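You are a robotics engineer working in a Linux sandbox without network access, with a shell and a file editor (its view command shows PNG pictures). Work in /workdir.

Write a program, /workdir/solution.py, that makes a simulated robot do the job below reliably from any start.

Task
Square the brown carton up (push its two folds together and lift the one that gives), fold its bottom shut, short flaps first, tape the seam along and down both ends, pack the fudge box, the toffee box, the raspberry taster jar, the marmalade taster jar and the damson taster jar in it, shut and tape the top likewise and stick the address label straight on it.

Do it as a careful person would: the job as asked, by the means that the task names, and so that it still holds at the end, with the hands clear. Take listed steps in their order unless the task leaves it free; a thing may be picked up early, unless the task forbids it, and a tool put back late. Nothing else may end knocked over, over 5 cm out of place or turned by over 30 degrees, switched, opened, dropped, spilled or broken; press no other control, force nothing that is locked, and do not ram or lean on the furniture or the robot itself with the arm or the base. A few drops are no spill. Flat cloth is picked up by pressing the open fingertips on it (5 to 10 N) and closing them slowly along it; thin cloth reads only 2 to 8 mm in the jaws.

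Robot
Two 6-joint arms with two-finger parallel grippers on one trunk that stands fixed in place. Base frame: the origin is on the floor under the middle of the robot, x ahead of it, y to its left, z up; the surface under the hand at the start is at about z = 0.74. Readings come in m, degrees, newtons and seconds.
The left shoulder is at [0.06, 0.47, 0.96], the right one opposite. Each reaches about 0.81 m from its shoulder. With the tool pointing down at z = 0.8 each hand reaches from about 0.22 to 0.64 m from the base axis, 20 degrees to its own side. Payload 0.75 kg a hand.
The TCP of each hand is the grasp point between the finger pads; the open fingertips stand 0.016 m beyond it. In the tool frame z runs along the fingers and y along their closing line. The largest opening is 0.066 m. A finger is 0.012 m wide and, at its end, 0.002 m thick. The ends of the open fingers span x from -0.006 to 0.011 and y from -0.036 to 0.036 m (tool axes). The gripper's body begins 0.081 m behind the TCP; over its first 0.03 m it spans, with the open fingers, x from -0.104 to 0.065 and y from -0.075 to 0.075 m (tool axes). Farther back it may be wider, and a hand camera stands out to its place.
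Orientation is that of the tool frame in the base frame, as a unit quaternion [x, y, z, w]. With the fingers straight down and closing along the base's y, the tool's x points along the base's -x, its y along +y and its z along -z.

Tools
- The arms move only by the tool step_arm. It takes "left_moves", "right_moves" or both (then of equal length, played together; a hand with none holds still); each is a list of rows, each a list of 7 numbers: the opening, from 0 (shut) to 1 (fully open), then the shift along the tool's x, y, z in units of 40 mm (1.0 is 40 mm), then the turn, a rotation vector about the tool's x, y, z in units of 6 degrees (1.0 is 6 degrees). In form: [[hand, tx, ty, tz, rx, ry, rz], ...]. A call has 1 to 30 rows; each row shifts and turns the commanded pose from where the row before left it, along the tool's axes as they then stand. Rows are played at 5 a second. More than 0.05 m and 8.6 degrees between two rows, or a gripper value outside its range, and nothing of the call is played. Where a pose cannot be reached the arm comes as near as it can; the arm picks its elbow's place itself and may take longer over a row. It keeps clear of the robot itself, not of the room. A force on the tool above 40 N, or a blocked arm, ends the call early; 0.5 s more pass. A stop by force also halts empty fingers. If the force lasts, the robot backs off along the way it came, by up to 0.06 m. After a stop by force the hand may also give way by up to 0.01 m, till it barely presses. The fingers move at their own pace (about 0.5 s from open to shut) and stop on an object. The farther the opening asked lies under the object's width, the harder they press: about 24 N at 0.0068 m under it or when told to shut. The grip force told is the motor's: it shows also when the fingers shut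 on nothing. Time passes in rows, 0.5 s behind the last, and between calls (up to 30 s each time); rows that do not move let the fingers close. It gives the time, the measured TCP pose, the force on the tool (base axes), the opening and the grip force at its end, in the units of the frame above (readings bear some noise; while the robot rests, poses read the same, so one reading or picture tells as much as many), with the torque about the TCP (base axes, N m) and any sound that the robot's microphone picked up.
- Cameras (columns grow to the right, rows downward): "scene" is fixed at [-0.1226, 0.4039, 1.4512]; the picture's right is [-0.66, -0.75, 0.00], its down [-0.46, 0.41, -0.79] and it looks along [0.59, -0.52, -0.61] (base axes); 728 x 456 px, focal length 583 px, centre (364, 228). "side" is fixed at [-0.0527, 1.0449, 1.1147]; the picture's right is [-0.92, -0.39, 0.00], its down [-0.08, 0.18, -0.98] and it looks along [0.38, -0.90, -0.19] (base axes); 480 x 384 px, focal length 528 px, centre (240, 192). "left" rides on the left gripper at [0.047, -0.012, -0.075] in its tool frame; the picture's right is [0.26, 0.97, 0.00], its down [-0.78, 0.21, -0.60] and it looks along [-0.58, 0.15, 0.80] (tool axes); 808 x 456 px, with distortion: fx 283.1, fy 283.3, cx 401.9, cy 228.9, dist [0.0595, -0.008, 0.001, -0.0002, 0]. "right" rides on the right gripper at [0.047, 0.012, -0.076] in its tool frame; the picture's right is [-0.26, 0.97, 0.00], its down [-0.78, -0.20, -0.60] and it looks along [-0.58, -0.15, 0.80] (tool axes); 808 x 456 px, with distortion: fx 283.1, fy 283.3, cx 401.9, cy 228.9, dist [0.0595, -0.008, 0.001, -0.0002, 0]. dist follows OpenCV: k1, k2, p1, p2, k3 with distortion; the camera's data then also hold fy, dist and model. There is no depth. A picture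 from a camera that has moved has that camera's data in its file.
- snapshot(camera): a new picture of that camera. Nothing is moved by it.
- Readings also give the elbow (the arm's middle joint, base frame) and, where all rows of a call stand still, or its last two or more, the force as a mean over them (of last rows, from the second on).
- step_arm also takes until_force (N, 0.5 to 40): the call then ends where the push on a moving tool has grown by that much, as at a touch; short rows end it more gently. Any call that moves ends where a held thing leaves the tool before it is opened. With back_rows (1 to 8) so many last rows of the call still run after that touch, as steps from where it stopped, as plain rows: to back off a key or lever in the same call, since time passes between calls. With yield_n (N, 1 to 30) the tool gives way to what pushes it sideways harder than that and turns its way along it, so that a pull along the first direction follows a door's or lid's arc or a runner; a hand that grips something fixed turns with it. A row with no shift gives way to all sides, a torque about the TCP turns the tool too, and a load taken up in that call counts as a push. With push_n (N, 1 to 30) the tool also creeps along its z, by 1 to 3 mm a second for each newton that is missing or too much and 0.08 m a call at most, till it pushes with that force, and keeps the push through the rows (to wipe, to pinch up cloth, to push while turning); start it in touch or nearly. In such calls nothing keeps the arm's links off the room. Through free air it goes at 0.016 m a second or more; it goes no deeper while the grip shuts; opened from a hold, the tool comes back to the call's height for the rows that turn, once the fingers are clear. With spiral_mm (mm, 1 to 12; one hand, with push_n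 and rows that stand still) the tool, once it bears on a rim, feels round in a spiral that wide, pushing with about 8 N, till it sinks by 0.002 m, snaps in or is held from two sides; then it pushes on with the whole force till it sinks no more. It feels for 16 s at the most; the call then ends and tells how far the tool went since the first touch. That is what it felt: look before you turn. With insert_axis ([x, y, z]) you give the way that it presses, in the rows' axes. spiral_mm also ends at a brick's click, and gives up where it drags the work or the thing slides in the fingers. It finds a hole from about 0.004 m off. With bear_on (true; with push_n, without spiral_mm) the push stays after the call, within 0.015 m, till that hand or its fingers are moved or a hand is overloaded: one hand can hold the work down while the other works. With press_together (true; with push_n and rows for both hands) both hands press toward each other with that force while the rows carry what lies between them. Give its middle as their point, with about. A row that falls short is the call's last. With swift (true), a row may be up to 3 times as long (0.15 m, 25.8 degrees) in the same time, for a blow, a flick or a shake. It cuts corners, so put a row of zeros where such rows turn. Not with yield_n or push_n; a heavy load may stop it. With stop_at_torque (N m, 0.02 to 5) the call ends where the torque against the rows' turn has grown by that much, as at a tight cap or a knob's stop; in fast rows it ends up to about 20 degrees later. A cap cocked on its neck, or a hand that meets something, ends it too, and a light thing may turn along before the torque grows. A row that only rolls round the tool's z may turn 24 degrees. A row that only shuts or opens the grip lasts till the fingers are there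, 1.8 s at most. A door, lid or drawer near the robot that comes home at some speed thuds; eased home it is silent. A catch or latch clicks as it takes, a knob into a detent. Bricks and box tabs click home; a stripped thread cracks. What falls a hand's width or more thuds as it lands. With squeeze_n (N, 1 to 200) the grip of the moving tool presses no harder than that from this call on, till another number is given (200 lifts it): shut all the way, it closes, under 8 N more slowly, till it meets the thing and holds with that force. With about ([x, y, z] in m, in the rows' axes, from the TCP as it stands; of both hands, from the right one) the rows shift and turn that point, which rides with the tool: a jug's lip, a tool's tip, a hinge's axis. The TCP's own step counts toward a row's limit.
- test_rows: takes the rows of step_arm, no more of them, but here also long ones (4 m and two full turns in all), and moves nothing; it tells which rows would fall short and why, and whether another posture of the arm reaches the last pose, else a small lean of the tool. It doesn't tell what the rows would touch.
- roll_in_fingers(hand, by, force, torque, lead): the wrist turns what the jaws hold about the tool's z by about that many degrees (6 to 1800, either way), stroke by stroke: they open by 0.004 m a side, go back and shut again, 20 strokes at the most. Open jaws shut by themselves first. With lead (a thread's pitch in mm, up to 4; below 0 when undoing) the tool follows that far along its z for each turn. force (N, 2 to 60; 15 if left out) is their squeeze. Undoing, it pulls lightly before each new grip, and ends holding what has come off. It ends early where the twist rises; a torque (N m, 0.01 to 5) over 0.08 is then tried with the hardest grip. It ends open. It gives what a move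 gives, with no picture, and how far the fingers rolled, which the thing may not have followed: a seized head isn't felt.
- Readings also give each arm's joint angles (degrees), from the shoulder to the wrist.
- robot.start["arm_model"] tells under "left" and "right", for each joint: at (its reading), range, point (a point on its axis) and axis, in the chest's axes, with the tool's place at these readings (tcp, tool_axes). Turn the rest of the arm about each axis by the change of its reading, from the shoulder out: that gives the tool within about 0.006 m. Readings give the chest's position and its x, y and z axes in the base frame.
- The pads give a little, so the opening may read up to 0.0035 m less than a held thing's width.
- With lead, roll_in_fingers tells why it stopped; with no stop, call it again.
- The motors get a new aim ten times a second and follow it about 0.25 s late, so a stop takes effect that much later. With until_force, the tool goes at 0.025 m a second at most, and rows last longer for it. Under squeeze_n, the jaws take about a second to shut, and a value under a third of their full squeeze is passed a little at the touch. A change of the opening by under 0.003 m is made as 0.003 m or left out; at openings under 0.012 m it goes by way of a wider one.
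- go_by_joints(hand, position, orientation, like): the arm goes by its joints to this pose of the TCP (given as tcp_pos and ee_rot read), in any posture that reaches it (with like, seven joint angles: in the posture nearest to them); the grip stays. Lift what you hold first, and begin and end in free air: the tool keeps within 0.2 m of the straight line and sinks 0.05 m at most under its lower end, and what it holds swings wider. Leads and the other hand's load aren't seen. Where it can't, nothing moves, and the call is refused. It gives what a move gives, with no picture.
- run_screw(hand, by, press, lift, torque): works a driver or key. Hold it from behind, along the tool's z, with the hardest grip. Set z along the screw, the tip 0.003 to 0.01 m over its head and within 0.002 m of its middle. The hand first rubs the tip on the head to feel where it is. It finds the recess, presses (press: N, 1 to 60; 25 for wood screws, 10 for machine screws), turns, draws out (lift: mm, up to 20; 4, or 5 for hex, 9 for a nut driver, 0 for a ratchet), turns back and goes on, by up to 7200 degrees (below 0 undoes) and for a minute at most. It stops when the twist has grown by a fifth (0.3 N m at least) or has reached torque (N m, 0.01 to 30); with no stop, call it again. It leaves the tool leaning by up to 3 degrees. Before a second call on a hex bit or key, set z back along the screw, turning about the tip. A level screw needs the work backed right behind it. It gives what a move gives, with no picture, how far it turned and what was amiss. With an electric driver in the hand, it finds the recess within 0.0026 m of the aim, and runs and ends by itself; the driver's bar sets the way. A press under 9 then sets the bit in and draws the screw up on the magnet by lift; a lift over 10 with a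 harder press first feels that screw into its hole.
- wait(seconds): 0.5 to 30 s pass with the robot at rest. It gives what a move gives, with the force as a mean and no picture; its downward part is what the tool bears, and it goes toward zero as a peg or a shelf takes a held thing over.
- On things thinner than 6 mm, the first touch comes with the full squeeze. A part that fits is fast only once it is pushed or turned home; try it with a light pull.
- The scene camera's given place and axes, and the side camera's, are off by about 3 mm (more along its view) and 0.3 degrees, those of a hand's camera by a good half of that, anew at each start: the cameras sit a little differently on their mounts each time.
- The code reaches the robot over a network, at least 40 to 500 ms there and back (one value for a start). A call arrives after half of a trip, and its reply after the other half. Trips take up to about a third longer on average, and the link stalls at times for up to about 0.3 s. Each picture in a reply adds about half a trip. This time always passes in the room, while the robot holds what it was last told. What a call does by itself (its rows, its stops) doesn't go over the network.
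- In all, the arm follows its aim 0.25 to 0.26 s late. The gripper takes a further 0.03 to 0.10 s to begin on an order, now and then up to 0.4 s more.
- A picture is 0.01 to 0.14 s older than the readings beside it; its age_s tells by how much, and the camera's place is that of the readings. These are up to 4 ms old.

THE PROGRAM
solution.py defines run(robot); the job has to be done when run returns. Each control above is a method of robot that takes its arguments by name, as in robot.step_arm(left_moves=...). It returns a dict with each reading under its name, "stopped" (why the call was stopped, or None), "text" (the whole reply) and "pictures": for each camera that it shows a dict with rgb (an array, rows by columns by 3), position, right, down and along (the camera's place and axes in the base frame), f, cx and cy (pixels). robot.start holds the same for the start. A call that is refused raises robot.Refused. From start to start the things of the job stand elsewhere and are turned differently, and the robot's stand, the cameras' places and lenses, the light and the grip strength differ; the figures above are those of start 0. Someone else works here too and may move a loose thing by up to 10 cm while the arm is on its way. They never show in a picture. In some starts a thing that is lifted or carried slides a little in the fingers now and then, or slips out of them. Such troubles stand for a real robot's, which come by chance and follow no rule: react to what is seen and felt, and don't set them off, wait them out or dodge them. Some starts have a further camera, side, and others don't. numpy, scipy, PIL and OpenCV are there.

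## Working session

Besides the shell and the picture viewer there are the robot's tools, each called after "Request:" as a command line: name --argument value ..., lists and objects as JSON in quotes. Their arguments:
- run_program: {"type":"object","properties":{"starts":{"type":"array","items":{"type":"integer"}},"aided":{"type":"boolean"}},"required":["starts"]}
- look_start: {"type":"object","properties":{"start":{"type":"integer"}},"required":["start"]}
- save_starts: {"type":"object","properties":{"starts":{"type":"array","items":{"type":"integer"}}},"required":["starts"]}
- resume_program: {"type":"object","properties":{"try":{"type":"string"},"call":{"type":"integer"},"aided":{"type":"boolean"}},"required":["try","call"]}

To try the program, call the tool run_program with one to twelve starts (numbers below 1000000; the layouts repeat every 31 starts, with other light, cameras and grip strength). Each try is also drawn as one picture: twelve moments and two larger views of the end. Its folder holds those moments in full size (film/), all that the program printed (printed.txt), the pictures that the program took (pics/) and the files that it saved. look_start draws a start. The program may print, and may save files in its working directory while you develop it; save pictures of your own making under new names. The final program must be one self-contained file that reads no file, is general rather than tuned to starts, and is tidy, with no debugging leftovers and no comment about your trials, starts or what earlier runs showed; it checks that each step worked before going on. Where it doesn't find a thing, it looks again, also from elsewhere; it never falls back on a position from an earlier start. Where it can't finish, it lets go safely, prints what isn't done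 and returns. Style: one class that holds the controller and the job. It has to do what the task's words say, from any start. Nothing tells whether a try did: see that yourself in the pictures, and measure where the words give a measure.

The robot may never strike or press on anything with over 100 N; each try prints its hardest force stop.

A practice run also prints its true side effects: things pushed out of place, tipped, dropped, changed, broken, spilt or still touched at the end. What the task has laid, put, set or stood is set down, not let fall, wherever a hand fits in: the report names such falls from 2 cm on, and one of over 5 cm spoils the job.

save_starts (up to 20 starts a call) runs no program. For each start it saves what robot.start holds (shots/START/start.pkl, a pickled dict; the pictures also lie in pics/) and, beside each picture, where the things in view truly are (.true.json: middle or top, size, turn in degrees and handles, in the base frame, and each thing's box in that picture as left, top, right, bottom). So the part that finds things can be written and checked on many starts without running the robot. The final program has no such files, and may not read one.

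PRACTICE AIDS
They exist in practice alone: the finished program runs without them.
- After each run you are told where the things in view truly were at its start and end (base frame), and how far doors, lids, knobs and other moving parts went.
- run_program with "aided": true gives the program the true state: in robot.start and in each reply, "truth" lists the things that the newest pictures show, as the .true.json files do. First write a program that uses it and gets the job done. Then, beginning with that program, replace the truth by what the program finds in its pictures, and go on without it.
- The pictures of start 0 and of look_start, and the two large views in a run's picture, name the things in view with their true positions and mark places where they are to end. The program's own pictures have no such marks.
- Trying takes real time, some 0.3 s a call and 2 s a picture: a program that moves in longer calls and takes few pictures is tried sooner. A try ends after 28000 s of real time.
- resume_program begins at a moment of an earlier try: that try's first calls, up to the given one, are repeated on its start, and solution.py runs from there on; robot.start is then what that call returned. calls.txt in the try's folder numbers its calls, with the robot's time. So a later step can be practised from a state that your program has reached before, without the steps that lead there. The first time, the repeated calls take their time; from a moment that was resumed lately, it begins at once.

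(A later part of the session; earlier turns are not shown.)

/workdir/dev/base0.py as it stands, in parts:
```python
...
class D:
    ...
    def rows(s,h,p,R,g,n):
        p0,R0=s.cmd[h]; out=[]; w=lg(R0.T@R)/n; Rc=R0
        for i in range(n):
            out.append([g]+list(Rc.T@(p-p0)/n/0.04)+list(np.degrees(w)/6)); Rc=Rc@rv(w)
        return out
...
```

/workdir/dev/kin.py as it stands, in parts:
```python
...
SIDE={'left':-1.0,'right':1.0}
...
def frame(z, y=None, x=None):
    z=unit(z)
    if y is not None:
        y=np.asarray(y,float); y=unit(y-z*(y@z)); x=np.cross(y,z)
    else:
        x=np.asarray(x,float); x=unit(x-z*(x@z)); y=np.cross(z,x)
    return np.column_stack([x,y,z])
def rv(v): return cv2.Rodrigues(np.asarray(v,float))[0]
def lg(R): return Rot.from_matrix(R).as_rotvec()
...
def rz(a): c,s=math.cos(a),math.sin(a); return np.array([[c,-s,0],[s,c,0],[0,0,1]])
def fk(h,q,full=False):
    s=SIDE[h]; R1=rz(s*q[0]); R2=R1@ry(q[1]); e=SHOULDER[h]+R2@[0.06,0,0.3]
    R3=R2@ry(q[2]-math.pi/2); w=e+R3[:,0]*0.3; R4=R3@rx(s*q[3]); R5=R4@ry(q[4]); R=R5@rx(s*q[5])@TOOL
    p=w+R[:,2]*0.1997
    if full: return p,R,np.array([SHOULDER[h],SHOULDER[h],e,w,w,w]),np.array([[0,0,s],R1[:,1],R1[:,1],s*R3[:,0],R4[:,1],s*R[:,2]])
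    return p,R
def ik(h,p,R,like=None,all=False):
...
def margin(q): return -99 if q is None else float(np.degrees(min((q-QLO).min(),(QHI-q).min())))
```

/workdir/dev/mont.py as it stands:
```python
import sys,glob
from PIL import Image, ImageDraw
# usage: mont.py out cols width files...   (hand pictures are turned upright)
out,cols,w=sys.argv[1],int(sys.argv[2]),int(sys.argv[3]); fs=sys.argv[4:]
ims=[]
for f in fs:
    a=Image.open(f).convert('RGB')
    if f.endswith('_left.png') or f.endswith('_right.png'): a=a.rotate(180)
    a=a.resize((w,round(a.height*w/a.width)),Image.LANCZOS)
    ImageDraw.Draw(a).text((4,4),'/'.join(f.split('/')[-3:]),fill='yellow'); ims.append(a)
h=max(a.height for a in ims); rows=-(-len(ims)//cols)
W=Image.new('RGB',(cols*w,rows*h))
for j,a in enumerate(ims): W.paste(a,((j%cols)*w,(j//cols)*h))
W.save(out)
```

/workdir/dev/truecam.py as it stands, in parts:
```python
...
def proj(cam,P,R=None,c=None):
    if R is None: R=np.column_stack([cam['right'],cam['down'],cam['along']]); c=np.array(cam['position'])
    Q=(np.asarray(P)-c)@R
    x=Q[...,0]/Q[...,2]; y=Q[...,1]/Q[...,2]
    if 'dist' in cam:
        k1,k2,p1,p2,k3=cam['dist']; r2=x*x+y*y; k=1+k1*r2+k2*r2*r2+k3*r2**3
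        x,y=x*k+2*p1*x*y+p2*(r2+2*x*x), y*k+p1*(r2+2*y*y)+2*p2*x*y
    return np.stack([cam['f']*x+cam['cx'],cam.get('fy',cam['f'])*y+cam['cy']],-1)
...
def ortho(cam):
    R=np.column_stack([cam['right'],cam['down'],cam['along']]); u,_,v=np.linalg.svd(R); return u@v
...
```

```bash
cd /workdir; cat > dev/ba3.py <<'EOF'
import sys; sys.path.insert(0,'dev')
from kin import *
import pickle
from scipy.optimize import least_squares
np.set_printoptions(suppress=True,precision=2,linewidth=220)
def gtorque(h,q):
    p,R,P,A=fk(h,q,True)
    ms=[(0.8,(P[0]+P[2])/2,2),(0.7,(P[2]+P[3])/2,3),(0.95,p-R[:,2]*0.11,6)]
    return np.array([sum(m*np.cross(c-P[j],[0,0,-9.81])@A[j] for m,c,k in ms if j<k) for j in range(6)])
def load(run):
    V,R,C,X=pickle.load(open(f'runs/{run}/ba.pkl','rb'))
    for v,r,c in zip(V,R,C):
        v['Rb'],v['cb']=r,c
        if v['h']=='scene': continue
        h=v['h']; l=v['last']; q=np.radians(np.delete(l[h+'_joint angles'],2)); v['q']=q
        v['p'],v['Rt']=fk(h,q); v['Rm']=v['Rt'].T@v['R']; v['cm']=v['Rt'].T@(v['c']-v['p']); v['tau']=gtorque(h,q)
        v['qc']=ik(h,*v['cmd'],q)
    return V,X
def fit(V,terms):
    def model(x,v):
        k=0 if v['h']=='left' else 1
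        y=x[7+24*k:31+24*k]
        dq=y[:6]+y[12:18]*v['tau']*('k' in terms)+y[18:24]*np.tanh(v['tau']/0.05)*('b' in terms)
        p,Rt=fk(v['h'],v['q']+dq)
        return p+Rt@(v['cm']+y[6:9]*('m' in terms)),Rt@rv(y[9:12]*('m' in terms))@v['Rm']
    def res(x):
        G=rv(x[3:6]); o=[]; c0=np.array([.45,-.1,.9])
        for v in V:
            cb=c0+(1+x[6])*G@(v['cb']-c0)+x[:3]; Rb=G@v['Rb']
            if v['h']=='scene': o+=[(cb-v['c'])/0.008,lg(Rb@v['R'].T)/0.008]; continue
            c,R=model(x,v); o+=[(cb-c)/0.001,v['Rt'].T@lg(Rb@R.T)/0.003]
        return np.r_[np.concatenate(o),x[7:]/np.tile([.05]*6+[.002]*3+[.02]*3+[.05]*12,2)]
    r=least_squares(res,np.zeros(55),loss='soft_l1',x_scale=0.01)
    e=r.fun[:6*len(V)].reshape(-1,6)
    print(terms,'gauge',r.x[:3]*1000,np.degrees(r.x[3:6]),r.x[6],'scene',e[-1,:3]*8,np.degrees(e[-1,3:]*.008))
    for k,h in enumerate(SIDE):
        y=r.x[7+24*k:31+24*k]; E=e[[v['h']==h for v in V]]
        print(' ',h,'off',np.degrees(y[:6]),'mount',y[6:9]*1000,np.degrees(y[9:12]),'\n      k',np.degrees(y[12:18]),'b',np.degrees(y[18:]),'rms',E[:,:3].std(0),np.degrees(E[:,3:].std(0)*.003))
    return r,e
if __name__=='__main__':
  for run in sys.argv[1:]:
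    V,X=load(run)
    for t in ('','m','mk','mkb'): fit(V,t)
EOF
python3 dev/ba3.py 005_start0 005_start1
```

```text
 gauge [-0.47 -7.99  1.33] [-0.64  0.96 -0.26] 0.0010670852357139427 scene [ 7.8  11.93  0.4 ] [ 0.06  0.2  -1.  ]
  left off [ 0.38  0.38 -0.07  0.36 -1.59  4.03] mount [0. 0. 0.] [0. 0. 0.] 
      k [ 0.  0. -0.  0. -0. -0.] b [-0. -0. -0. -0. -0. -0.] rms [0.98 1.22 0.86] [0.12 0.11 0.09]
  right off [-1.68 -0.24 -0.26  3.32  2.08  0.3 ] mount [0. 0. 0.] [0. 0. 0.] 
      k [0. 0. 0. 0. 0. 0.] b [0. 0. 0. 0. 0. 0.] rms [0.69 1.02 0.69] [0.09 0.13 0.11]
m gauge [-0.95 -8.67  0.5 ] [-0.67  0.97 -0.22] -0.0021601513982098188 scene [ 8.87  9.41 -2.33] [ 0.04  0.21 -0.96]
  left off [ 0.36  0.11  0.09  0.45 -1.46  3.81] mount [-0.92 -0.2   3.76] [-0.14 -0.09 -0.26] 
      k [-0.  0.  0.  0. -0.  0.] b [-0.  0. -0.  0. -0. -0.] rms [0.59 0.54 0.61] [0.12 0.08 0.09]
  right off [-1.72 -0.27 -0.11  3.26  1.93  0.1 ] mount [0.21 0.05 0.65] [-0.02  0.15  0.14] 
      k [0. 0. 0. 0. 0. 0.] b [0. 0. 0. 0. 0. 0.] rms [0.65 0.71 0.69] [0.09 0.14 0.1 ]
mk gauge [-0.85 -9.05  0.94] [-0.68  0.93 -0.27] -0.0018131699077793548 scene [ 8.83  9.82 -2.22] [ 0.02  0.18 -1.01]
  left off [ 0.39  0.29 -0.22  0.32 -1.47  3.77] mount [-0.92 -0.21  3.47] [-0.17 -0.08 -0.27] 
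      k [-0.   -0.02  0.06 -0.48 -0.27  0.  ] b [ 0. -0. -0. -0. -0. -0.] rms [0.52 0.55 0.61] [0.07 0.09 0.07]
  right off [-1.75 -0.45  0.1   3.24  1.96  0.13] mount [0.31 0.1  0.47] [-0.02  0.12  0.13] 
      k [ 0.    0.02 -0.05  0.09 -0.09  0.  ] b [0. 0. 0. 0. 0. 0.] rms [0.67 0.73 0.67] [0.08 0.13 0.09]
mkb gauge [-0.85 -9.06  0.95] [-0.68  0.93 -0.27] -0.0018099116671923495 scene [ 8.83  9.84 -2.24] [ 0.02  0.17 -1.01]
  left off [ 0.39  0.14 -0.1   0.32 -1.48  3.77] mount [-0.93 -0.21  3.46] [-0.16 -0.08 -0.26] 
      k [ 0.   -0.02  0.06 -0.49 -0.43 -0.  ] b [-0.    0.14 -0.1   0.    0.04 -0.  ] rms [0.52 0.55 0.61] [0.07 0.09 0.07]
  right off [-1.75 -0.23  0.05  3.24  1.96  0.13] mount [0.31 0.11 0.47] [-0.02  0.12  0.13] 
      k [ 0.    0.02 -0.05  0.12 -0.15 -0.  ] b [ 0.   -0.23  0.05 -0.01  0.02  0.  ] rms [0.67 0.74 0.67] [0.07 0.13 0.09]
 gauge [6.94 4.26 1.11] [ 0.15 -0.78 -0.01] -0.006861346218555473 scene [18.11  6.04 -5.14] [0.02 0.08 0.15]
  left off [-0.48 -0.04 -0.31  0.41 -2.06 -1.47] mount [ 0. -0. -0.] [-0.  0. -0.] 
      k [-0.  0. -0.  0. -0. -0.] b [ 0. -0.  0.  0. -0.  0.] rms [0.99 0.93 0.77] [0.1  0.06 0.05]
  right off [ 0.66 -0.17 -0.04 -1.02 -3.66  1.88] mount [0. 0. 0.] [0. 0. 0.] 
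      k [0. 0. 0. 0. 0. 0.] b [0. 0. 0. 0. 0. 0.] rms [0.97 1.37 0.94] [0.13 0.11 0.07]
m gauge [6.18 3.21 3.53] [ 0.03 -0.95 -0.01] 0.00020335238213528713 scene [13.94  2.05  1.86] [-0.11 -0.08  0.15]
  left off [-0.4  -0.05 -0.52  0.4  -1.93 -1.46] mount [ 2.48  0.6  -2.16] [ 0.01 -0.18 -0.08] 
      k [ 0. -0. -0. -0. -0.  0.] b [-0. -0. -0. -0.  0. -0.] rms [0.39 0.48 0.44] [0.06 0.05 0.04]
  right off [ 0.57 -0.01 -0.24 -1.12 -3.54  1.69] mount [ 3.17  1.31 -3.87] [ 0.09 -0.19  0.08] 
      k [0. 0. 0. 0. 0. 0.] b [0. 0. 0. 0. 0. 0.] rms [0.45 0.53 0.57] [0.13 0.09 0.06]
mk gauge [6.2  3.37 3.54] [ 0.05 -0.94 -0.  ] 0.0005434549294071981 scene [14.12  1.79  1.94] [-0.09 -0.07  0.16]
  left off [-0.42 -0.04 -0.34  0.43 -1.91 -1.46] mount [ 2.59  0.56 -2.39] [-0.01 -0.19 -0.06] 
      k [-0.    0.   -0.05  0.09 -0.06 -0.  ] b [0. 0. 0. 0. 0. 0.] rms [0.38 0.46 0.42] [0.07 0.04 0.04]
  right off [ 0.57  0.03  0.11 -1.12 -3.59  1.68] mount [ 3.25  1.32 -4.05] [ 0.13 -0.18  0.07] 
      k [-0.   -0.   -0.1  -0.18 -0.18  0.  ] b [0. 0. 0. 0. 0. 0.] rms [0.45 0.51 0.55] [0.12 0.08 0.05]
mkb gauge [6.21 3.38 3.54] [ 0.05 -0.94 -0.  ] 0.0005216052330594784 scene [14.11  1.8   1.92] [-0.09 -0.07  0.16]
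  left off [-0.42 -0.02 -0.18  0.43 -1.91 -1.46] mount [ 2.59  0.56 -2.39] [-0.01 -0.19 -0.06] 
      k [ 0.    0.   -0.05  0.09 -0.07 -0.  ] b [ 0.   -0.02 -0.18 -0.    0.   -0.  ] rms [0.38 0.46 0.42] [0.07 0.04 0.04]
  right off [ 0.57  0.01  0.04 -1.12 -3.59  1.68] mount [ 3.24  1.33 -4.03] [ 0.13 -0.18  0.07] 
      k [ 0.   -0.   -0.1  -0.05 -0.31 -0.  ] b [ 0.    0.01  0.04 -0.06  0.04  0.  ] rms [0.46 0.51 0.55] [0.12 0.07 0.04]
```

```bash
cd /workdir
cat > /tmp/t.py <<'EOF'
import sys; sys.path.insert(0,'dev')
from ba3 import *
for run in ('005_start0','005_start1'):
  V,X=load(run)
  for h in SIDE:
    W=[v for v in V if v['h']==h]
    E=np.degrees([v['q']-v['qc'] for v in W[1:]]); S=np.degrees([b['qc']-a['q'] for a,b in zip(W,W[1:])]); Tq=np.array([v['tau'] for v in W[1:]])
    print(run,h)
    for j in range(6):
        A=np.c_[np.ones(len(E)),np.tanh(S[:,j]/1.0),Tq[:,j]]
        c=np.linalg.lstsq(A,E[:,j],rcond=None)[0]; print('  j',j,c,'sd',E[:,j].std().round(2),'res',(E[:,j]-A@c).std().round(2), 'tau range',Tq[:,j].min().round(1),Tq[:,j].max().round(1))
    if run[-1]=='0' and h=='left':
        for a,b,c in list(zip(E,S,Tq))[:10]: print(a,b.round(0),c[1:3])
EOF
python3 /tmp/t.py
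```

```text
005_start0 left
  j 0 [-0.08  0.03  0.  ] sd 0.16 res 0.16 tau range 0.0 0.0
  j 1 [-0.76 -0.74  0.17] sd 0.66 res 0.27 tau range 2.7 9.3
  j 2 [ 0.21 -0.24 -0.08] sd 0.49 res 0.44 tau range 2.7 4.1
  j 3 [ 0.06 -0.26 -0.73] sd 0.32 res 0.26 tau range -0.6 0.4
  j 4 [ 0.28 -0.18 -0.03] sd 0.3 res 0.24 tau range -0.5 0.4
  j 5 [-0.08 -0.13  0.  ] sd 0.34 res 0.32 tau range -0.0 0.0
[ 0.   -0.3   0.48  0.02  0.08 -0.24] [-10.   8. -10.  21.  -1.  72.] [7.57 3.96]
[-0.09 -0.44  0.35  0.44  0.04 -0.05] [ 14.  22. -24. -42.  15. -24.] [8.95 3.78]
[-0.01  1.11 -0.32  0.28 -0.02 -0.06] [ -7. -35.  48.  19. -10. -22.] [6.06 3.63]
[-0.09 -0.04  0.56  0.42 -0.2   0.12] [-39.  19. -10.  22.  11. -57.] [7.35 3.19]
[ 0.02  0.73 -0.4  -0.18  0.07  0.33] [ 54. -21.  31.  48. -72.  70.] [6.13 3.82]
[ 0.05  0.13 -0.28  0.5   0.41  0.14] [-12.  15. -49. -78.  57. -32.] [7.75 3.99]
[ 0.03  1.1  -0.54  0.4   0.37 -0.53] [-52. -24.  60.  35.   9.   9.] [4.29 2.73]
[ 0.19 -0.14  0.58  0.49  0.61  0.21] [ -1.   8. -10.  12.  -3. -22.] [5.28 2.91]
[ 0.1  -0.38  0.14 -0.07  0.55  0.19] [ 59.  13. -29.  -1. -44.  52.] [7.63 4.11]
[-0.3   0.46 -0.47  0.2   0.87 -0.11] [-18. -36.  60.  23. -12. -63.] [3.23 3.25]
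005_start0 right
  j 0 [-0.   -0.02  0.  ] sd 0.18 res 0.18 tau range 0.0 0.0
  j 1 [-0.69 -0.7   0.18] sd 0.58 res 0.23 tau range 3.7 9.1
  j 2 [-0.31 -0.19 -0.03] sd 0.44 res 0.4 tau range 2.6 4.3
  j 3 [-0.06 -0.13 -0.39] sd 0.34 res 0.32 tau range -0.6 0.4
  j 4 [ 0.35 -0.16  0.28] sd 0.35 res 0.29 tau range -0.4 0.6
  j 5 [ 0.01 -0.11 -0.  ] sd 0.29 res 0.27 tau range -0.0 0.0
005_start1 left
  j 0 [ 0.06 -0.04  0.  ] sd 0.19 res 0.19 tau range 0.0 0.0
  j 1 [-1.05 -0.77  0.22] sd 0.62 res 0.17 tau range 3.0 8.6
  j 2 [ 0.5  -0.32 -0.17] sd 0.41 res 0.28 tau range 2.6 4.2
  j 3 [-0.43 -0.15 -0.86] sd 0.42 res 0.39 tau range -0.6 0.1
  j 4 [ 0.09 -0.16  0.13] sd 0.27 res 0.21 tau range -0.5 0.6
  j 5 [ 0.16 -0.05  0.  ] sd 0.38 res 0.38 tau range -0.0 0.0
005_start1 right
  j 0 [-0.    0.02  0.  ] sd 0.14 res 0.14 tau range 0.0 0.0
  j 1 [-0.13 -0.69  0.1 ] sd 0.65 res 0.24 tau range 2.7 9.1
  j 2 [ 0.9  -0.35 -0.34] sd 0.48 res 0.31 tau range 2.6 3.9
  j 3 [ 0.2  -0.26 -0.57] sd 0.3 res 0.22 tau range -0.7 0.3
  j 4 [ 0.34 -0.15 -0.07] sd 0.26 res 0.21 tau range -0.5 0.3
  j 5 [-0.22 -0.04  0.  ] sd 0.27 res 0.27 tau range -0.0 0.0
```

```bash
cd /workdir; cat > dev/cal0.py <<'EOF'
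CAL={0:{'left':([0.36,0.11,0.09,0.45,-1.46,3.81],[-0.92,-0.2,3.76],[-0.14,-0.09,-0.26]),'right':([-1.72,-0.27,-0.11,3.26,1.93,0.1],[0.21,0.05,0.65],[-0.02,0.15,0.14])},
     1:{'left':([-0.4,-0.05,-0.52,0.4,-1.93,-1.46],[2.48,0.6,-2.16],[0.01,-0.18,-0.08]),'right':([0.57,-0.01,-0.24,-1.12,-3.54,1.69],[3.17,1.31,-3.87],[0.09,-0.19,0.08])}}
EOF
cat > dev/vw.py <<'EOF'
import sys; sys.path.insert(0,'/workdir/dev')
from kin import *
from cal0 import CAL
import pickle
from truecam import proj, ortho
np.set_printoptions(suppress=True,precision=4,linewidth=200)
def mount(start,h):
    s=pickle.load(open(f'/workdir/shots/{start}/start.pkl','rb')); q=np.radians(np.delete(s['arm_model'][h]['at'],2)); p,R=fk(h,q); cam=s['pictures'][h]
    return R.T@(cam['position']-p),R.T@ortho(cam)
def loadcam(path,start=0,flip=False):
    cam=json.load(open(path+'.json')); cam['img']=cv2.imread(path+'.png'); h=path.split('_')[-1]
    R=ortho(cam); c=np.array(cam['position'])
    if h in SIDE:
        cm,Rm=mount(start,h); Rt=R@Rm.T; p=c-Rt@cm; q=ik(h,p,Rt,all=True)[int(flip)]
        off,dm,dr=CAL[start][h]; p,Rt=fk(h,q+np.radians(off)); c=p+Rt@(cm+np.array(dm)/1000); R=Rt@rv(np.radians(dr))@Rm
        cam['tool']=(p,Rt)
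    cam['R'],cam['c']=R,c
    return cam
def plane_view(cam,O,U,V,ur,vr,res=0.0004,grid=0.01,gamma=0.7):
    O,U,V=map(np.array,(O,U,V))
    u=np.arange(ur[0],ur[1],res); v=np.arange(vr[1],vr[0],-res)
    P=O+u[None,:,None]*U+v[:,None,None]*V
    m=proj(cam,P,cam['R'],cam['c']).astype(np.float32)
    im=cv2.remap(cam['img'],m[...,0],m[...,1],cv2.INTER_CUBIC); im=(255*(im/255.)**gamma).astype(np.uint8)
    if grid:
        for a in np.arange(np.ceil(ur[0]/grid),ur[1]/grid):
            for b in np.arange(np.ceil(vr[0]/grid),vr[1]/grid):
                x,y=int(round((a*grid-ur[0])/res)),int(round((vr[1]-b*grid)/res))
                cv2.circle(im,(x,y),2 if a%5==0 and b%5==0 else 1,(255,255,0),-1)
                if a%5==0 and b%5==0: cv2.putText(im,f'{a*grid*1000:.0f},{b*grid*1000:.0f}',(x+3,y-3),0,0.35,(255,255,0))
    return im
def ray(cam,uv):
    K=np.array([[cam['f'],0,cam['cx']],[0,cam.get('fy',cam['f']),cam['cy']],[0,0,1]])
    xy=cv2.undistortPoints(np.array([[uv]],float),K,np.array(cam.get('dist',[0,0,0,0,0.]),float))[0,0]
    return cam['R']@np.r_[xy,1]
def onz(cam,uv,z):
    d=ray(cam,uv); return cam['c']+d*(z-cam['c'][2])/d[2]
EOF
cat > /tmp/t.py <<'EOF'
import sys; sys.path.insert(0,'dev')
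from vw import *
a=np.radians(10); U=[np.cos(a),np.sin(a),0]; V=[-np.sin(a),np.cos(a),0]
c1=loadcam('runs/003_start0/pics/004_right'); c2=loadcam('runs/004_start0/pics/006_right')
print(c1['c'],c2['c'])
i1=plane_view(c1,[0.429,-0.451,0.794],U,V,(-0.17,0.17),(-0.075,0.075),0.0003)
i2=plane_view(c1,[0.429,-0.451,0.78],U,V,(-0.17,0.17),(-0.075,0.035),0.0003)
i3=plane_view(c2,[0.429,-0.451,0.794],U,V,(0.10,0.17),(-0.03,0.03),0.00014)
W=np.zeros((i1.shape[0]+i2.shape[0],i1.shape[1]+i3.shape[1],3),np.uint8); W[:,:i1.shape[1]]=np.vstack([i1,i2]); W[:i3.shape[0],i1.shape[1]:]=i3
cv2.imwrite('pics/a.png',W)
EOF
python3 /tmp/t.py
```

```text
[ 0.4051 -0.4114  1.0145] [ 0.5624 -0.4513  0.9219]
```

View /workdir/pics/a.png

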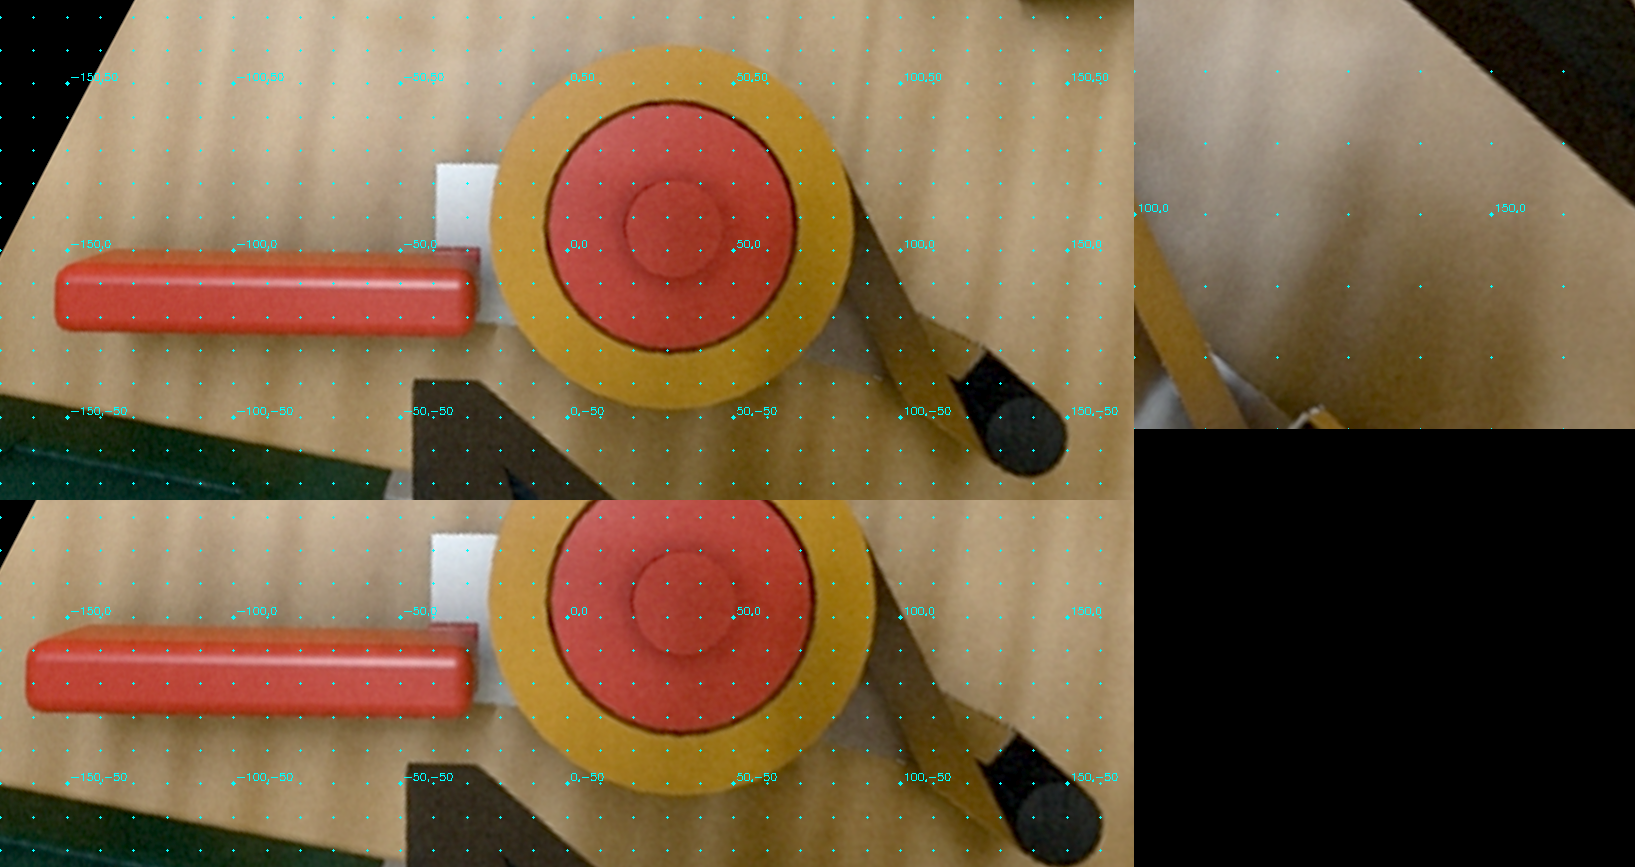

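```bash
cd /workdir; cat > /tmp/t.py <<'EOF'
import sys; sys.path.insert(0,'dev')
from vw import *
a=np.radians(10); U=[np.cos(a),np.sin(a),0]; V=[-np.sin(a),np.cos(a),0]
ims=[]
for f,fl in (('runs/004_start0/pics/006_right',0),('runs/004_start0/pics/004_right',0),('runs/003_start0/pics/008_right',0)):
    c=loadcam(f,flip=fl); print(c['c'])
    ims.append(plane_view(c,[0.429,-0.451,0.794],U,V,(0.10,0.165),(-0.075,-0.015),0.00014,gamma=0.5))
cv2.imwrite('pics/a.png',np.hstack(ims))
EOF
python3 /tmp/t.py
```

```text
[ 0.5624 -0.4513  0.9219]
[ 0.56   -0.4507  0.9532]
[ 0.5136 -0.3973  0.9557]
```

View /workdir/pics/a.png

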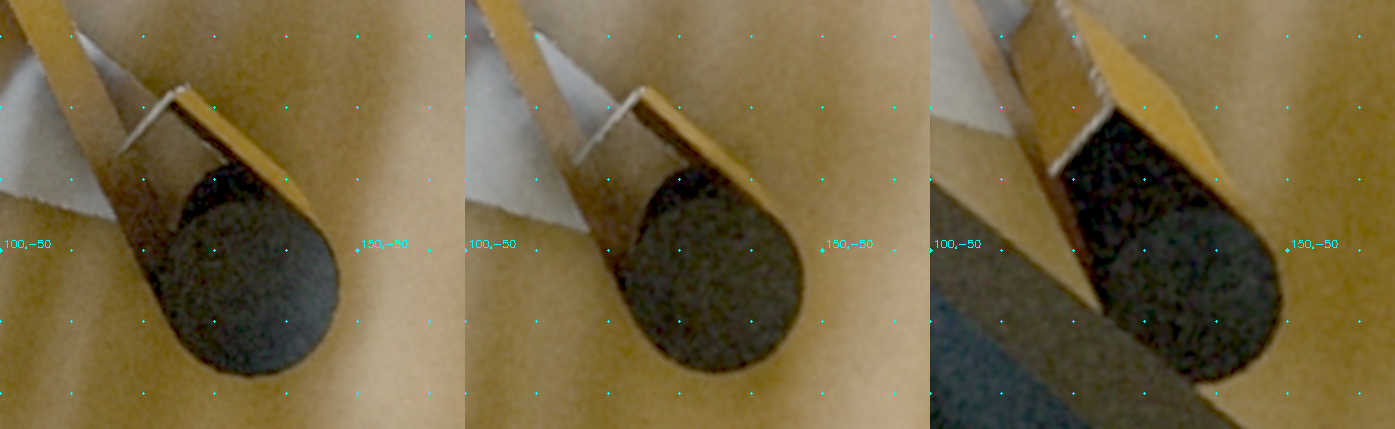

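```bash
cd /workdir
cat > dev/d2.py <<'EOF'
class D:
    """experiment driver, true coordinates"""
    def __init__(s, robot, start=0, cmd=None, grip=None):
        s.r=robot; s.last=robot.start; s.off={h:np.radians(CAL[start][h][0]) for h in SIDE}
        s.qc={h:s.qread(h) for h in SIDE}
        if cmd:
            for h in cmd: s.qc[h]=np.array(cmd[h])
        s.grip=grip or {h:1.0 for h in SIDE}
        s.quiet=False
    def dump(s): print('STATE cmd=',{h:np.round(q,5).tolist() for h,q in s.qc.items()},',grip=',s.grip,sep='')
    def qread(s,h):
        q=np.radians(np.delete(s.last[h+'_joint angles'],2))
        return q
    def pose(s,h): return fk(h,s.qread(h)+s.off[h])
    def cmd(s,h): return fk(h,s.qc[h]+s.off[h])
    def solve(s,h,path):
        q=s.qc[h]; out=[]; m=99
        for p,R,g in path:
            q2=ik(h,p,R,q+s.off[h])
            if q2 is None: raise RuntimeError(f'{h} out of reach {p}')
            q2=q2-s.off[h]; m=min(m,margin(q2))
            if np.abs(q2-q).max()>0.8: print('WARN jump',np.degrees(q2-q).round())
            q=q2; out.append((q,g))
        if m<1: print('WARN margin',h,round(m,1))
        return out
    def play(s,paths,**kw):
        n=max(len(v) for v in paths.values()); Q={h:s.solve(h,list(P)+[P[-1]]*(n-len(P))) for h,P in paths.items()}
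        for a in range(0,n,30):
            args={}
            for h in Q:
                p0,R0=fk(h,s.qc[h]); rows=[]
                for q,g in Q[h][a:a+30]:
                    p,R=fk(h,q); g=s.grip[h] if g is None else g
                    rows.append([float(g)]+list(R0.T@(p-p0)/0.04)+list(np.degrees(lg(R0.T@R))/6)); p0,R0=p,R; s.grip[h]=g; s.qc[h]=q
                args[h+'_moves']=rows
            s.last=s.r.step_arm(**args,**kw)
            if s.last['stopped']: break
        for h in paths:
            q,Qr=s.pose(h); p,R=s.cmd(h)
            if not s.quiet or s.last['stopped']: print(h[0],s.last['time'],'p',np.round(q*1000).astype(int).tolist(),'e',np.round((q-p)*1000).astype(int).tolist(),np.round(np.degrees(lg(Qr@R.T)),1).tolist(),'F',np.round(s.last[h+'_wrist_force']).astype(int).tolist(),'M',s.last[h+'_moment'],'w',s.last[h+'_width'],s.last['stopped'] or '')
            if s.last['stopped']: s.qc[h]=s.qread(h)
        ex=[l for l in s.last['text'].split('\n') if not l.startswith(('time','left_','right_','chest','left joints','right joints'))]
        if ex: print('   TEXT',ex)
    def line(s,h,p,R,g=None,step=0.035,n=None,start=None,turn=7.5):
        p0,R0=(start or s.cmd(h))[:2]; p=np.array(p,float); w=lg(R0.T@R)
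        if n is None: n=max(1,math.ceil(np.linalg.norm(p-p0)/step-1e-6),math.ceil(np.degrees(np.linalg.norm(w))/turn))
        return [(p0+(p-p0)*k/n,R0@rv(w*k/n),g) for k in range(1,n+1)]
    def via(s,h,pts,**kw):
        out=[]; st=None
        for t in pts: out+=s.line(h,*t,start=st,**kw); st=t
        return out
    def move(s,step=0.035,hold=0,turn=7.5,**kw):
        tg={h:kw.pop(h) for h in SIDE if h in kw}
        n=max(len(s.line(h,*t,step=step,turn=turn)) for h,t in tg.items())
        paths={h:s.line(h,*t,n=n) for h,t in tg.items()}
        for h in paths: paths[h]+=[paths[h][-1]]*hold
        s.play(paths,**kw)
    def jpath(s,h,p,R,g=None,like=None):
        q0=s.qc[h]+s.off[h]; q1=ik(h,p,R,like); assert margin(q1)>0,(h,p,q1)
        n=1
        while True:
            P=[fk(h,q0+(q1-q0)*k/n) for k in range(n+1)]
            if all(np.linalg.norm(a[0]-b[0])<0.042 and np.linalg.norm(lg(a[1].T@b[1]))<0.135 for a,b in zip(P,P[1:])) and np.abs(q1-q0).max()/n<0.25: break
            n+=1
        return [(a,b,g) for a,b in P[1:]]
    def jmove(s,**kw):
        tg={h:kw.pop(h) for h in SIDE if h in kw}
        s.play({h:s.jpath(h,*t) for h,t in tg.items()},**kw)
    def rel(s,h,d=(0,0,0),w=None,g=None,**kw):
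        p,R=s.cmd(h); s.move(**{h:(p+np.array(d),R if w is None else rv(np.radians(w))@R,g)},**kw)
    def settle(s,h,p,R,n=2,gain=0.8):
        for i in range(n):
            a,A=s.pose(h); c,C=s.cmd(h)
            if np.linalg.norm(a-p)<0.0015: break
            s.move(**{h:(c+gain*(p-a),rv(gain*lg(R@A.T))@C,None)})
    def snap(s,*cams):
        out=[s.r.snapshot(camera=c) for c in cams]; return out[0]
    def truth(s,*cams):
        T={}
        for cam in cams or ['scene']: T.update({t['name']:t for t in s.r.snapshot(camera=cam).get('truth',[])})
        o=''
        for n,t in sorted(T.items()):
            if 'now' in t: o+=f"{''.join(w[0] for w in n.split()[2:])}={t['now']:.0f} "
        for n in ('brown carton','red tape gun'):
            c=T.get(n)
            if c: o+=f"| {n.split()[-1]} {c['centre']} y{c['yaw']} t{c['tilt']} "
        print('TRUTH',o)
        return T
DOWN=frame([0,0,-1],y=[0,1,0])
X,Y,Z=np.eye(3)
rad=math.radians
def park(h): return (np.array([0.34,-0.5*SIDE[h],1.05]),frame([0,0,-1],y=[0,1,0]),None)
def camlook(h,cpos,target,up=(0,0,1)):
    s=SIDE[h]; R=frame(np.array(target)-np.array(cpos),x=-np.array(up,float))@frame([-0.62,-0.16*s,0.77],x=[1,0,0]).T
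    return np.array(cpos)-R@[0.047,0.012*s,-0.076],R,None
EOF
cat > dev/mk.sh <<'EOF'
#!/bin/sh
# builds an experiment: driver + stdin
cd /workdir; cat dev/kin.py dev/cal0.py dev/d2.py > solution.py; [ -f dev/extra.py ] && cat dev/extra.py >> solution.py; cat >> solution.py; python3 -m py_compile solution.py
EOF
chmod +x dev/mk.sh; dev/mk.sh <<'EOF'
def run(robot):
    d=D(robot)
    G=rz(rad(10)); O=np.array([0.429,-0.451,0.769]); b=rad(30)
    R=frame(G@[math.sin(b),0,-math.cos(b)],y=G[:,1]); p=O+G@[-0.052,-0.0165,-0.008]
    d.jmove(right=(p-R[:,2]*0.08,R,0.8),left=camlook('left',[0.36,-0.05,1.0],[0.42,-0.45,0.85]))
    d.settle('right',p-R[:,2]*0.08,R)
    d.snap('right')
    d.rel('right',R[:,2]*0.08,step=0.015); d.settle('right',p,R)
    d.snap('right','left')
    d.rel('right',g=0,hold=3); print(d.last['right_gripper_force'])
    d.rel('right',[0,0,0.08],step=0.01,hold=3)
    d.truth('right','left')
    d.last=robot.wait(seconds=5)
    d.truth('right','left')
    d.dump()
EOF
```

```text
(no output)
```

Request:
run_program --starts '[0]' --aided true

```text
start 0: the program crashed; ended at 0 s after 0 calls; force stops 0; side effects: none; picture: runs/006_start0/film.png
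truly, at the start (base frame, m): brown carton middle [0.42, -0.065, 0.742], turned -90.0 degrees; fudge box middle [0.609, -0.219, 0.754], turned -16.0 degrees; brown carton inside top [0.375, -0.065, 0.818], turned -90.0 degrees; toffee box middle [0.613, -0.3, 0.757], turned 19.0 degrees; raspberry taster jar middle [0.332, 0.106, 0.761], turned 81.0 degrees; marmalade taster jar middle [0.483, 0.091, 0.761], turned -70.0 degrees; damson taster jar middle [0.345, 0.172, 0.761], turned -23.0 degrees; address label middle [0.63, 0.07, 0.815], turned -90.0 degrees; brown carton back bottom flap middle [0.331, -0.215, 0.751], turned to 0.0 degrees (shut 90.0, open 0.0); brown carton back wall middle [0.42, -0.215, 0.751], turned to 178.0 degrees (shut 90.0, open 0.0); brown carton left bottom flap middle [0.335, -0.035, 0.748], turned to 0.0 degrees (shut 90.0, open 0.0); brown carton back top flap middle [0.509, -0.215, 0.751], turned to 0.0 degrees (shut 90.0, open 0.0); brown carton front bottom flap middle [0.331, -0.065, 0.742], turned to 0.0 degrees (shut 90.0, open 0.0); brown carton left wall middle [0.42, -0.035, 0.748], turned to 2.0 degrees (shut 90.0, open 0.0); brown carton front top flap middle [0.509, -0.065, 0.742], turned to 0.0 degrees (shut 90.0, open 0.0); brown carton left top flap middle [0.505, -0.035, 0.748], turned to 0.0 degrees (shut 90.0, open 0.0)
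truly, at the end (base frame, m): brown carton middle [0.42, -0.065, 0.742], turned -90.0 degrees; fudge box middle [0.609, -0.219, 0.754], turned -16.0 degrees; brown carton inside top [0.375, -0.065, 0.818], turned -90.0 degrees; toffee box middle [0.613, -0.3, 0.757], turned 19.0 degrees; raspberry taster jar middle [0.332, 0.106, 0.761], turned 81.0 degrees; marmalade taster jar middle [0.483, 0.091, 0.761], turned -70.0 degrees; damson taster jar middle [0.345, 0.172, 0.761], turned -23.0 degrees; address label middle [0.63, 0.07, 0.815], turned -90.0 degrees; brown carton back bottom flap middle [0.331, -0.215, 0.751], turned to 0.0 degrees (shut 90.0, open 0.0); brown carton back wall middle [0.42, -0.215, 0.751], turned to 178.0 degrees (shut 90.0, open 0.0); brown carton left bottom flap middle [0.335, -0.035, 0.748], turned to 0.0 degrees (shut 90.0, open 0.0); brown carton back top flap middle [0.509, -0.215, 0.751], turned to 0.0 degrees (shut 90.0, open 0.0); brown carton front bottom flap middle [0.331, -0.065, 0.742], turned to 0.0 degrees (shut 90.0, open 0.0); brown carton left wall middle [0.42, -0.035, 0.748], turned to 2.0 degrees (shut 90.0, open 0.0); brown carton front top flap middle [0.509, -0.065, 0.742], turned to 0.0 degrees (shut 90.0, open 0.0); brown carton left top flap middle [0.505, -0.035, 0.748], turned to 0.0 degrees (shut 90.0, open 0.0)
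truly, parts that move: brown carton back bottom flap turns from 90 (shut) to 0 (open) degrees: 0 at the start, 0 to 0 on the way, 0 at the end; brown carton back wall turns from 90 (shut) to 0 (open) degrees: 178 at the start, 178 to 178 on the way, 178 at the end; brown carton left bottom flap turns from 90 (shut) to 0 (open) degrees: 0 at the start, 0 to 0 on the way, 0 at the end; brown carton back top flap turns from 90 (shut) to 0 (open) degrees: 0 at the start, 0 to 0 on the way, 0 at the end; brown carton front bottom flap turns from 90 (shut) to 0 (open) degrees: 0 at the start, 0 to 0 on the way, 0 at the end; brown carton left wall turns from 90 (shut) to 0 (open) degrees: 2 at the start, 2 to 2 on the way, 2 at the end; brown carton front top flap turns from 90 (shut) to 0 (open) degrees: 0 at the start, 0 to 0 on the way, 0 at the end; brown carton left top flap turns from 90 (shut) to 0 (open) degrees: 0 at the start, 0 to 0 on the way, 0 at the end
Traceback (most recent call last):
  File "solution.py", line 144, in run
    d.jmove(right=(p-R[:,2]*0.08,R,0.8),left=camlook('left',[0.36,-0.05,1.0],[0.42,-0.45,0.85]))
    ~~~~~~~^^^^^^^^^^^^^^^^^^^^^^^^^^^^^^^^^^^^^^^^^^^^^^^^^^^^^^^^^^^^^^^^^^^^^^^^^^^^^^^^^^^^^
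  File "solution.py", line 112, in jmove
    s.play({h:s.jpath(h,*t) for h,t in tg.items()},**kw)
              ~~~~~~~^^^^^^
  File "solution.py", line 103, in jpath
    q0=s.qc[h]+s.off[h]; q1=ik(h,p,R,like); assert margin(q1)>0,(h,p,q1)
                                                   ^^^^^^^^^^^^
AssertionError: ('left', array([ 0.36821899, -0.12982282,  0.95889323]), None)
```

```bash
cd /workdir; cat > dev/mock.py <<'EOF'
"""kinematic dry run of solution.py: python3 dev/mock.py [start]; MOCKQ env = dict of joint starts"""
import sys,os,re,pickle,runpy,glob; sys.path.insert(0,'/workdir/dev')
from kin import *
class Mock:
    class Refused(Exception): pass
    def __init__(s,i):
        s.start=pickle.load(open(f'/workdir/shots/{i}/start.pkl','rb')); s.t=0; s.n=0
        s.T=[t for f in glob.glob(f'/workdir/shots/{i}/pics/*.true.json') for t in json.load(open(f))['things']]; s.start['truth']=s.T
        s.q={h:np.radians(np.delete(s.start[h+'_joint angles'],2)) for h in SIDE}; s.w={h:0.0659 for h in SIDE}
        m=re.search(r'cmd=(\{.*?\})',open('/workdir/solution.py').read().split('def run(')[-1])
        if m:
            s.q={h:np.array(v) for h,v in eval(m.group(1)).items()}; s.start.update(s.read())
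    def read(s):
        r={'stopped':None,'text':'','time':round(s.t,1),'truth':s.T,'pictures':{}}
        for h in SIDE:
            p,R=fk(h,s.q[h]); r.update({h+'_tcp_pos':list(p),h+'_ee_rot':list(Rot.from_matrix(R).as_quat()),h+'_wrist_force':[0,0,0],h+'_moment':[0,0,0],h+'_width':s.w[h],h+'_gripper_force':0,h+'_joint angles':list(np.insert(np.degrees(s.q[h]),2,0))})
        return r
    def step_arm(s,**kw):
        s.n+=1
        for h in SIDE:
            rows=kw.get(h+'_moves') or []; assert len(rows)<=30
            for row in rows:
                p,R=fk(h,s.q[h]); t=np.array(row[1:4])*0.04; w=np.radians(row[4:7])*6
                assert np.linalg.norm(t)<=0.05 and np.degrees(np.linalg.norm(w))<=8.6 and 0<=row[0]<=1,('row too long',row)
                q=ik(h,p+R@t,R@rv(w),s.q[h])
                if margin(q)<0: print('MOCK: limit',h,'call',s.n,None if q is None else np.degrees(q).round())
                if q is not None: s.q[h]=q
                s.w[h]=row[0]*0.0659
        s.t+=1; return s.read()
    def wait(s,seconds): return s.read()
    def snapshot(s,camera): return {'pictures':{camera:s.start['pictures'][camera]},'truth':s.T,'text':'','stopped':None}
import io,contextlib
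buf=io.StringIO(); os.chdir('/tmp')
try:
    with contextlib.redirect_stdout(buf): runpy.run_path('/workdir/solution.py')['run'](Mock(int(sys.argv[1]) if len(sys.argv)>1 else 0))
    print('mock ok')
finally:
    print('\n'.join(l for l in buf.getvalue().split('\n') if l.startswith(('WARN','MOCK','DBG'))))
EOF
echo 'python3 dev/mock.py $1 2>&1 | tail -12' >> dev/mk.sh
dev/mk.sh <<'EOF'
def run(robot):
    d=D(robot)
    G=rz(rad(10)); O=np.array([0.429,-0.451,0.769]); b=rad(30)
    R=frame(G@[math.sin(b),0,-math.cos(b)],y=G[:,1]); p=O+G@[-0.052,-0.0165,-0.008]
    d.jmove(right=(p-R[:,2]*0.08,R,0.8),left=camlook('left',[0.36,-0.03,0.92],[0.42,-0.45,0.87]))
    d.settle('right',p-R[:,2]*0.08,R)
    d.snap('right')
    d.rel('right',R[:,2]*0.08,step=0.015); d.settle('right',p,R)
    d.snap('right','left')
    d.rel('right',g=0,hold=3); print(d.last['right_gripper_force'])
    d.rel('right',[0,0,0.08],step=0.01,hold=3)
    d.truth('right','left')
    d.last=robot.wait(seconds=5)
    d.truth('right','left')
    d.dump()
EOF
```

```text
mock ok
```

Request:
run_program --starts '[0]' --aided true

```text
start 0: the program ran to its end; ended at 21 s after 15 calls; force stops 0; side effects: parcel gun is still touched; picture: runs/007_start0/film.png
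truly, at the start (base frame, m): brown carton middle [0.42, -0.065, 0.742], turned -90.0 degrees; fudge box middle [0.609, -0.219, 0.754], turned -16.0 degrees; brown carton inside top [0.375, -0.065, 0.818], turned -90.0 degrees; toffee box middle [0.613, -0.3, 0.757], turned 19.0 degrees; raspberry taster jar middle [0.332, 0.106, 0.761], turned 81.0 degrees; marmalade taster jar middle [0.483, 0.091, 0.761], turned -70.0 degrees; damson taster jar middle [0.345, 0.172, 0.761], turned -23.0 degrees; address label middle [0.63, 0.07, 0.815], turned -90.0 degrees; brown carton back bottom flap middle [0.331, -0.215, 0.751], turned to 0.0 degrees (shut 90.0, open 0.0); brown carton back wall middle [0.42, -0.215, 0.751], turned to 178.0 degrees (shut 90.0, open 0.0); brown carton left bottom flap middle [0.335, -0.035, 0.748], turned to 0.0 degrees (shut 90.0, open 0.0); brown carton back top flap middle [0.509, -0.215, 0.751], turned to 0.0 degrees (shut 90.0, open 0.0); brown carton front bottom flap middle [0.331, -0.065, 0.742], turned to 0.0 degrees (shut 90.0, open 0.0); brown carton left wall middle [0.42, -0.035, 0.748], turned to 2.0 degrees (shut 90.0, open 0.0); brown carton front top flap middle [0.509, -0.065, 0.742], turned to 0.0 degrees (shut 90.0, open 0.0); brown carton left top flap middle [0.505, -0.035, 0.748], turned to 0.0 degrees (shut 90.0, open 0.0)
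truly, at the end (base frame, m): brown carton middle [0.42, -0.065, 0.742], turned -90.0 degrees; fudge box middle [0.609, -0.219, 0.754], turned -16.0 degrees; brown carton inside top [0.375, -0.065, 0.818], turned -90.0 degrees; toffee box middle [0.613, -0.3, 0.757], turned 19.0 degrees; raspberry taster jar middle [0.332, 0.106, 0.761], turned 81.0 degrees; marmalade taster jar middle [0.483, 0.091, 0.761], turned -70.0 degrees; damson taster jar middle [0.345, 0.172, 0.761], turned -23.0 degrees; address label middle [0.63, 0.07, 0.815], turned -90.0 degrees; red tape gun middle [0.422, -0.447, 0.837], turned 11.0 degrees; brown carton front bottom flap middle [0.331, -0.065, 0.742], turned to 0.0 degrees (shut 90.0, open 0.0); brown carton left bottom flap middle [0.335, -0.035, 0.748], turned to 0.0 degrees (shut 90.0, open 0.0); brown carton left wall middle [0.42, -0.035, 0.748], turned to 2.0 degrees (shut 90.0, open 0.0); brown carton back bottom flap middle [0.331, -0.215, 0.751], turned to 0.0 degrees (shut 90.0, open 0.0); brown carton back wall middle [0.42, -0.215, 0.751], turned to 178.0 degrees (shut 90.0, open 0.0); brown carton right wall middle [0.42, -0.245, 0.744], turned to 2.0 degrees (shut 90.0, open 0.0); brown carton front top flap middle [0.509, -0.065, 0.742], turned to 0.0 degrees (shut 90.0, open 0.0)
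truly, parts that move: brown carton back bottom flap turns from 90 (shut) to 0 (open) degrees: 0 at the start, 0 to 0 on the way, 0 at the end; brown carton back wall turns from 90 (shut) to 0 (open) degrees: 178 at the start, 178 to 178 on the way, 178 at the end; brown carton left bottom flap turns from 90 (shut) to 0 (open) degrees: 0 at the start, 0 to 0 on the way, 0 at the end; brown carton back top flap turns from 90 (shut) to 0 (open) degrees: 0 at the start, 0 to 0 on the way, 0 at the end; brown carton front bottom flap turns from 90 (shut) to 0 (open) degrees: 0 at the start, 0 to 0 on the way, 0 at the end; brown carton left wall turns from 90 (shut) to 0 (open) degrees: 2 at the start, 2 to 2 on the way, 2 at the end; brown carton front top flap turns from 90 (shut) to 0 (open) degrees: 0 at the start, 0 to 0 on the way, 0 at the end; brown carton left top flap turns from 90 (shut) to 0 (open) degrees: 0 at the start, 0 to 0 on the way, 0 at the end
l 3.9 p [368, -114, 900] e [0, 4, 1] [0.7, -0.1, -0.2] F [-10, 13, 1] M [0.21, 0.09, -0.22] w 0.0659 
r 3.9 p [342, -479, 830] e [1, 5, 0] [0.8, -0.1, 0.8] F [8, 0, -2] M [0.21, -0.01, 0.25] w 0.0529 
r 4.7 p [340, -483, 829] e [0, 4, -1] [1.1, 0.1, 0.3] F [3, 0, -2] M [0.34, 0.01, 0.09] w 0.0529 
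r 6.9 p [380, -478, 762] e [0, 2, 2] [0.8, 0.2, -0.1] F [-5, 0, 6] M [-0.17, 0.3, -0.07] w 0.0529 
r 7.8 p [382, -477, 762] e [1, 2, 2] [0.8, -0.3, -0.3] F [-2, -1, 7] M [-0.17, 0.28, 0.08] w 0.0529 
r 8.8 p [381, -475, 761] e [2, 3, 2] [0.8, -0.4, 0.0] F [-2, 0, 2] M [0.18, -0.3, -0.06] w 0.0529 
r 11.0 p [382, -476, 761] e [3, 2, 2] [0.7, -0.4, 0.0] F [-4, 0, 0] M [-0.1, -0.57, -0.2] w 0.0218 
24.6
r 13.9 p [373, -475, 831] e [-7, 3, -8] [0.4, 1.5, 0.1] F [4, 2, -8] M [-0.37, 0.03, -0.23] w 0.0218 
TRUTH bbf=0 bw=178 fbf=0 ftf=0 lbf=0 lw=2 rw=2 | carton [0.42, -0.065, 0.742] y-90.0 t0 | gun [0.421, -0.448, 0.835] y11.0 t6 
TRUTH bbf=0 bw=178 fbf=0 ftf=0 lbf=0 lw=2 rw=2 | carton [0.42, -0.065, 0.742] y-90.0 t0 | gun [0.422, -0.447, 0.837] y11.0 t5 
STATE cmd={'left': [0.92686, 0.83926, 0.9915, 0.75244, 0.8553, -1.03829], 'right': [-0.07557, -0.01203, 2.56528, 0.8995, 0.12353, -1.20724]},grip={'left': 1.0, 'right': 0}
```

```bash
cd /workdir; cat > dev/last.sh <<'EOF'
#!/bin/sh
# last.sh cols width [sed range]: montage of the newest run's pictures
cd /workdir; r=$(ls -dt runs/*/ | head -1); echo $r; tail -1 $r/calls.txt
python3 dev/mont.py pics/a.png $1 $2 $(ls $r/pics/*.png | grep -v 000_ | sed -n "${3:-1,\$}p")
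EOF
chmod +x dev/last.sh; dev/last.sh 2 700 '2,5'
```

```text
runs/007_start0/
15 20.7 s snapshot
```

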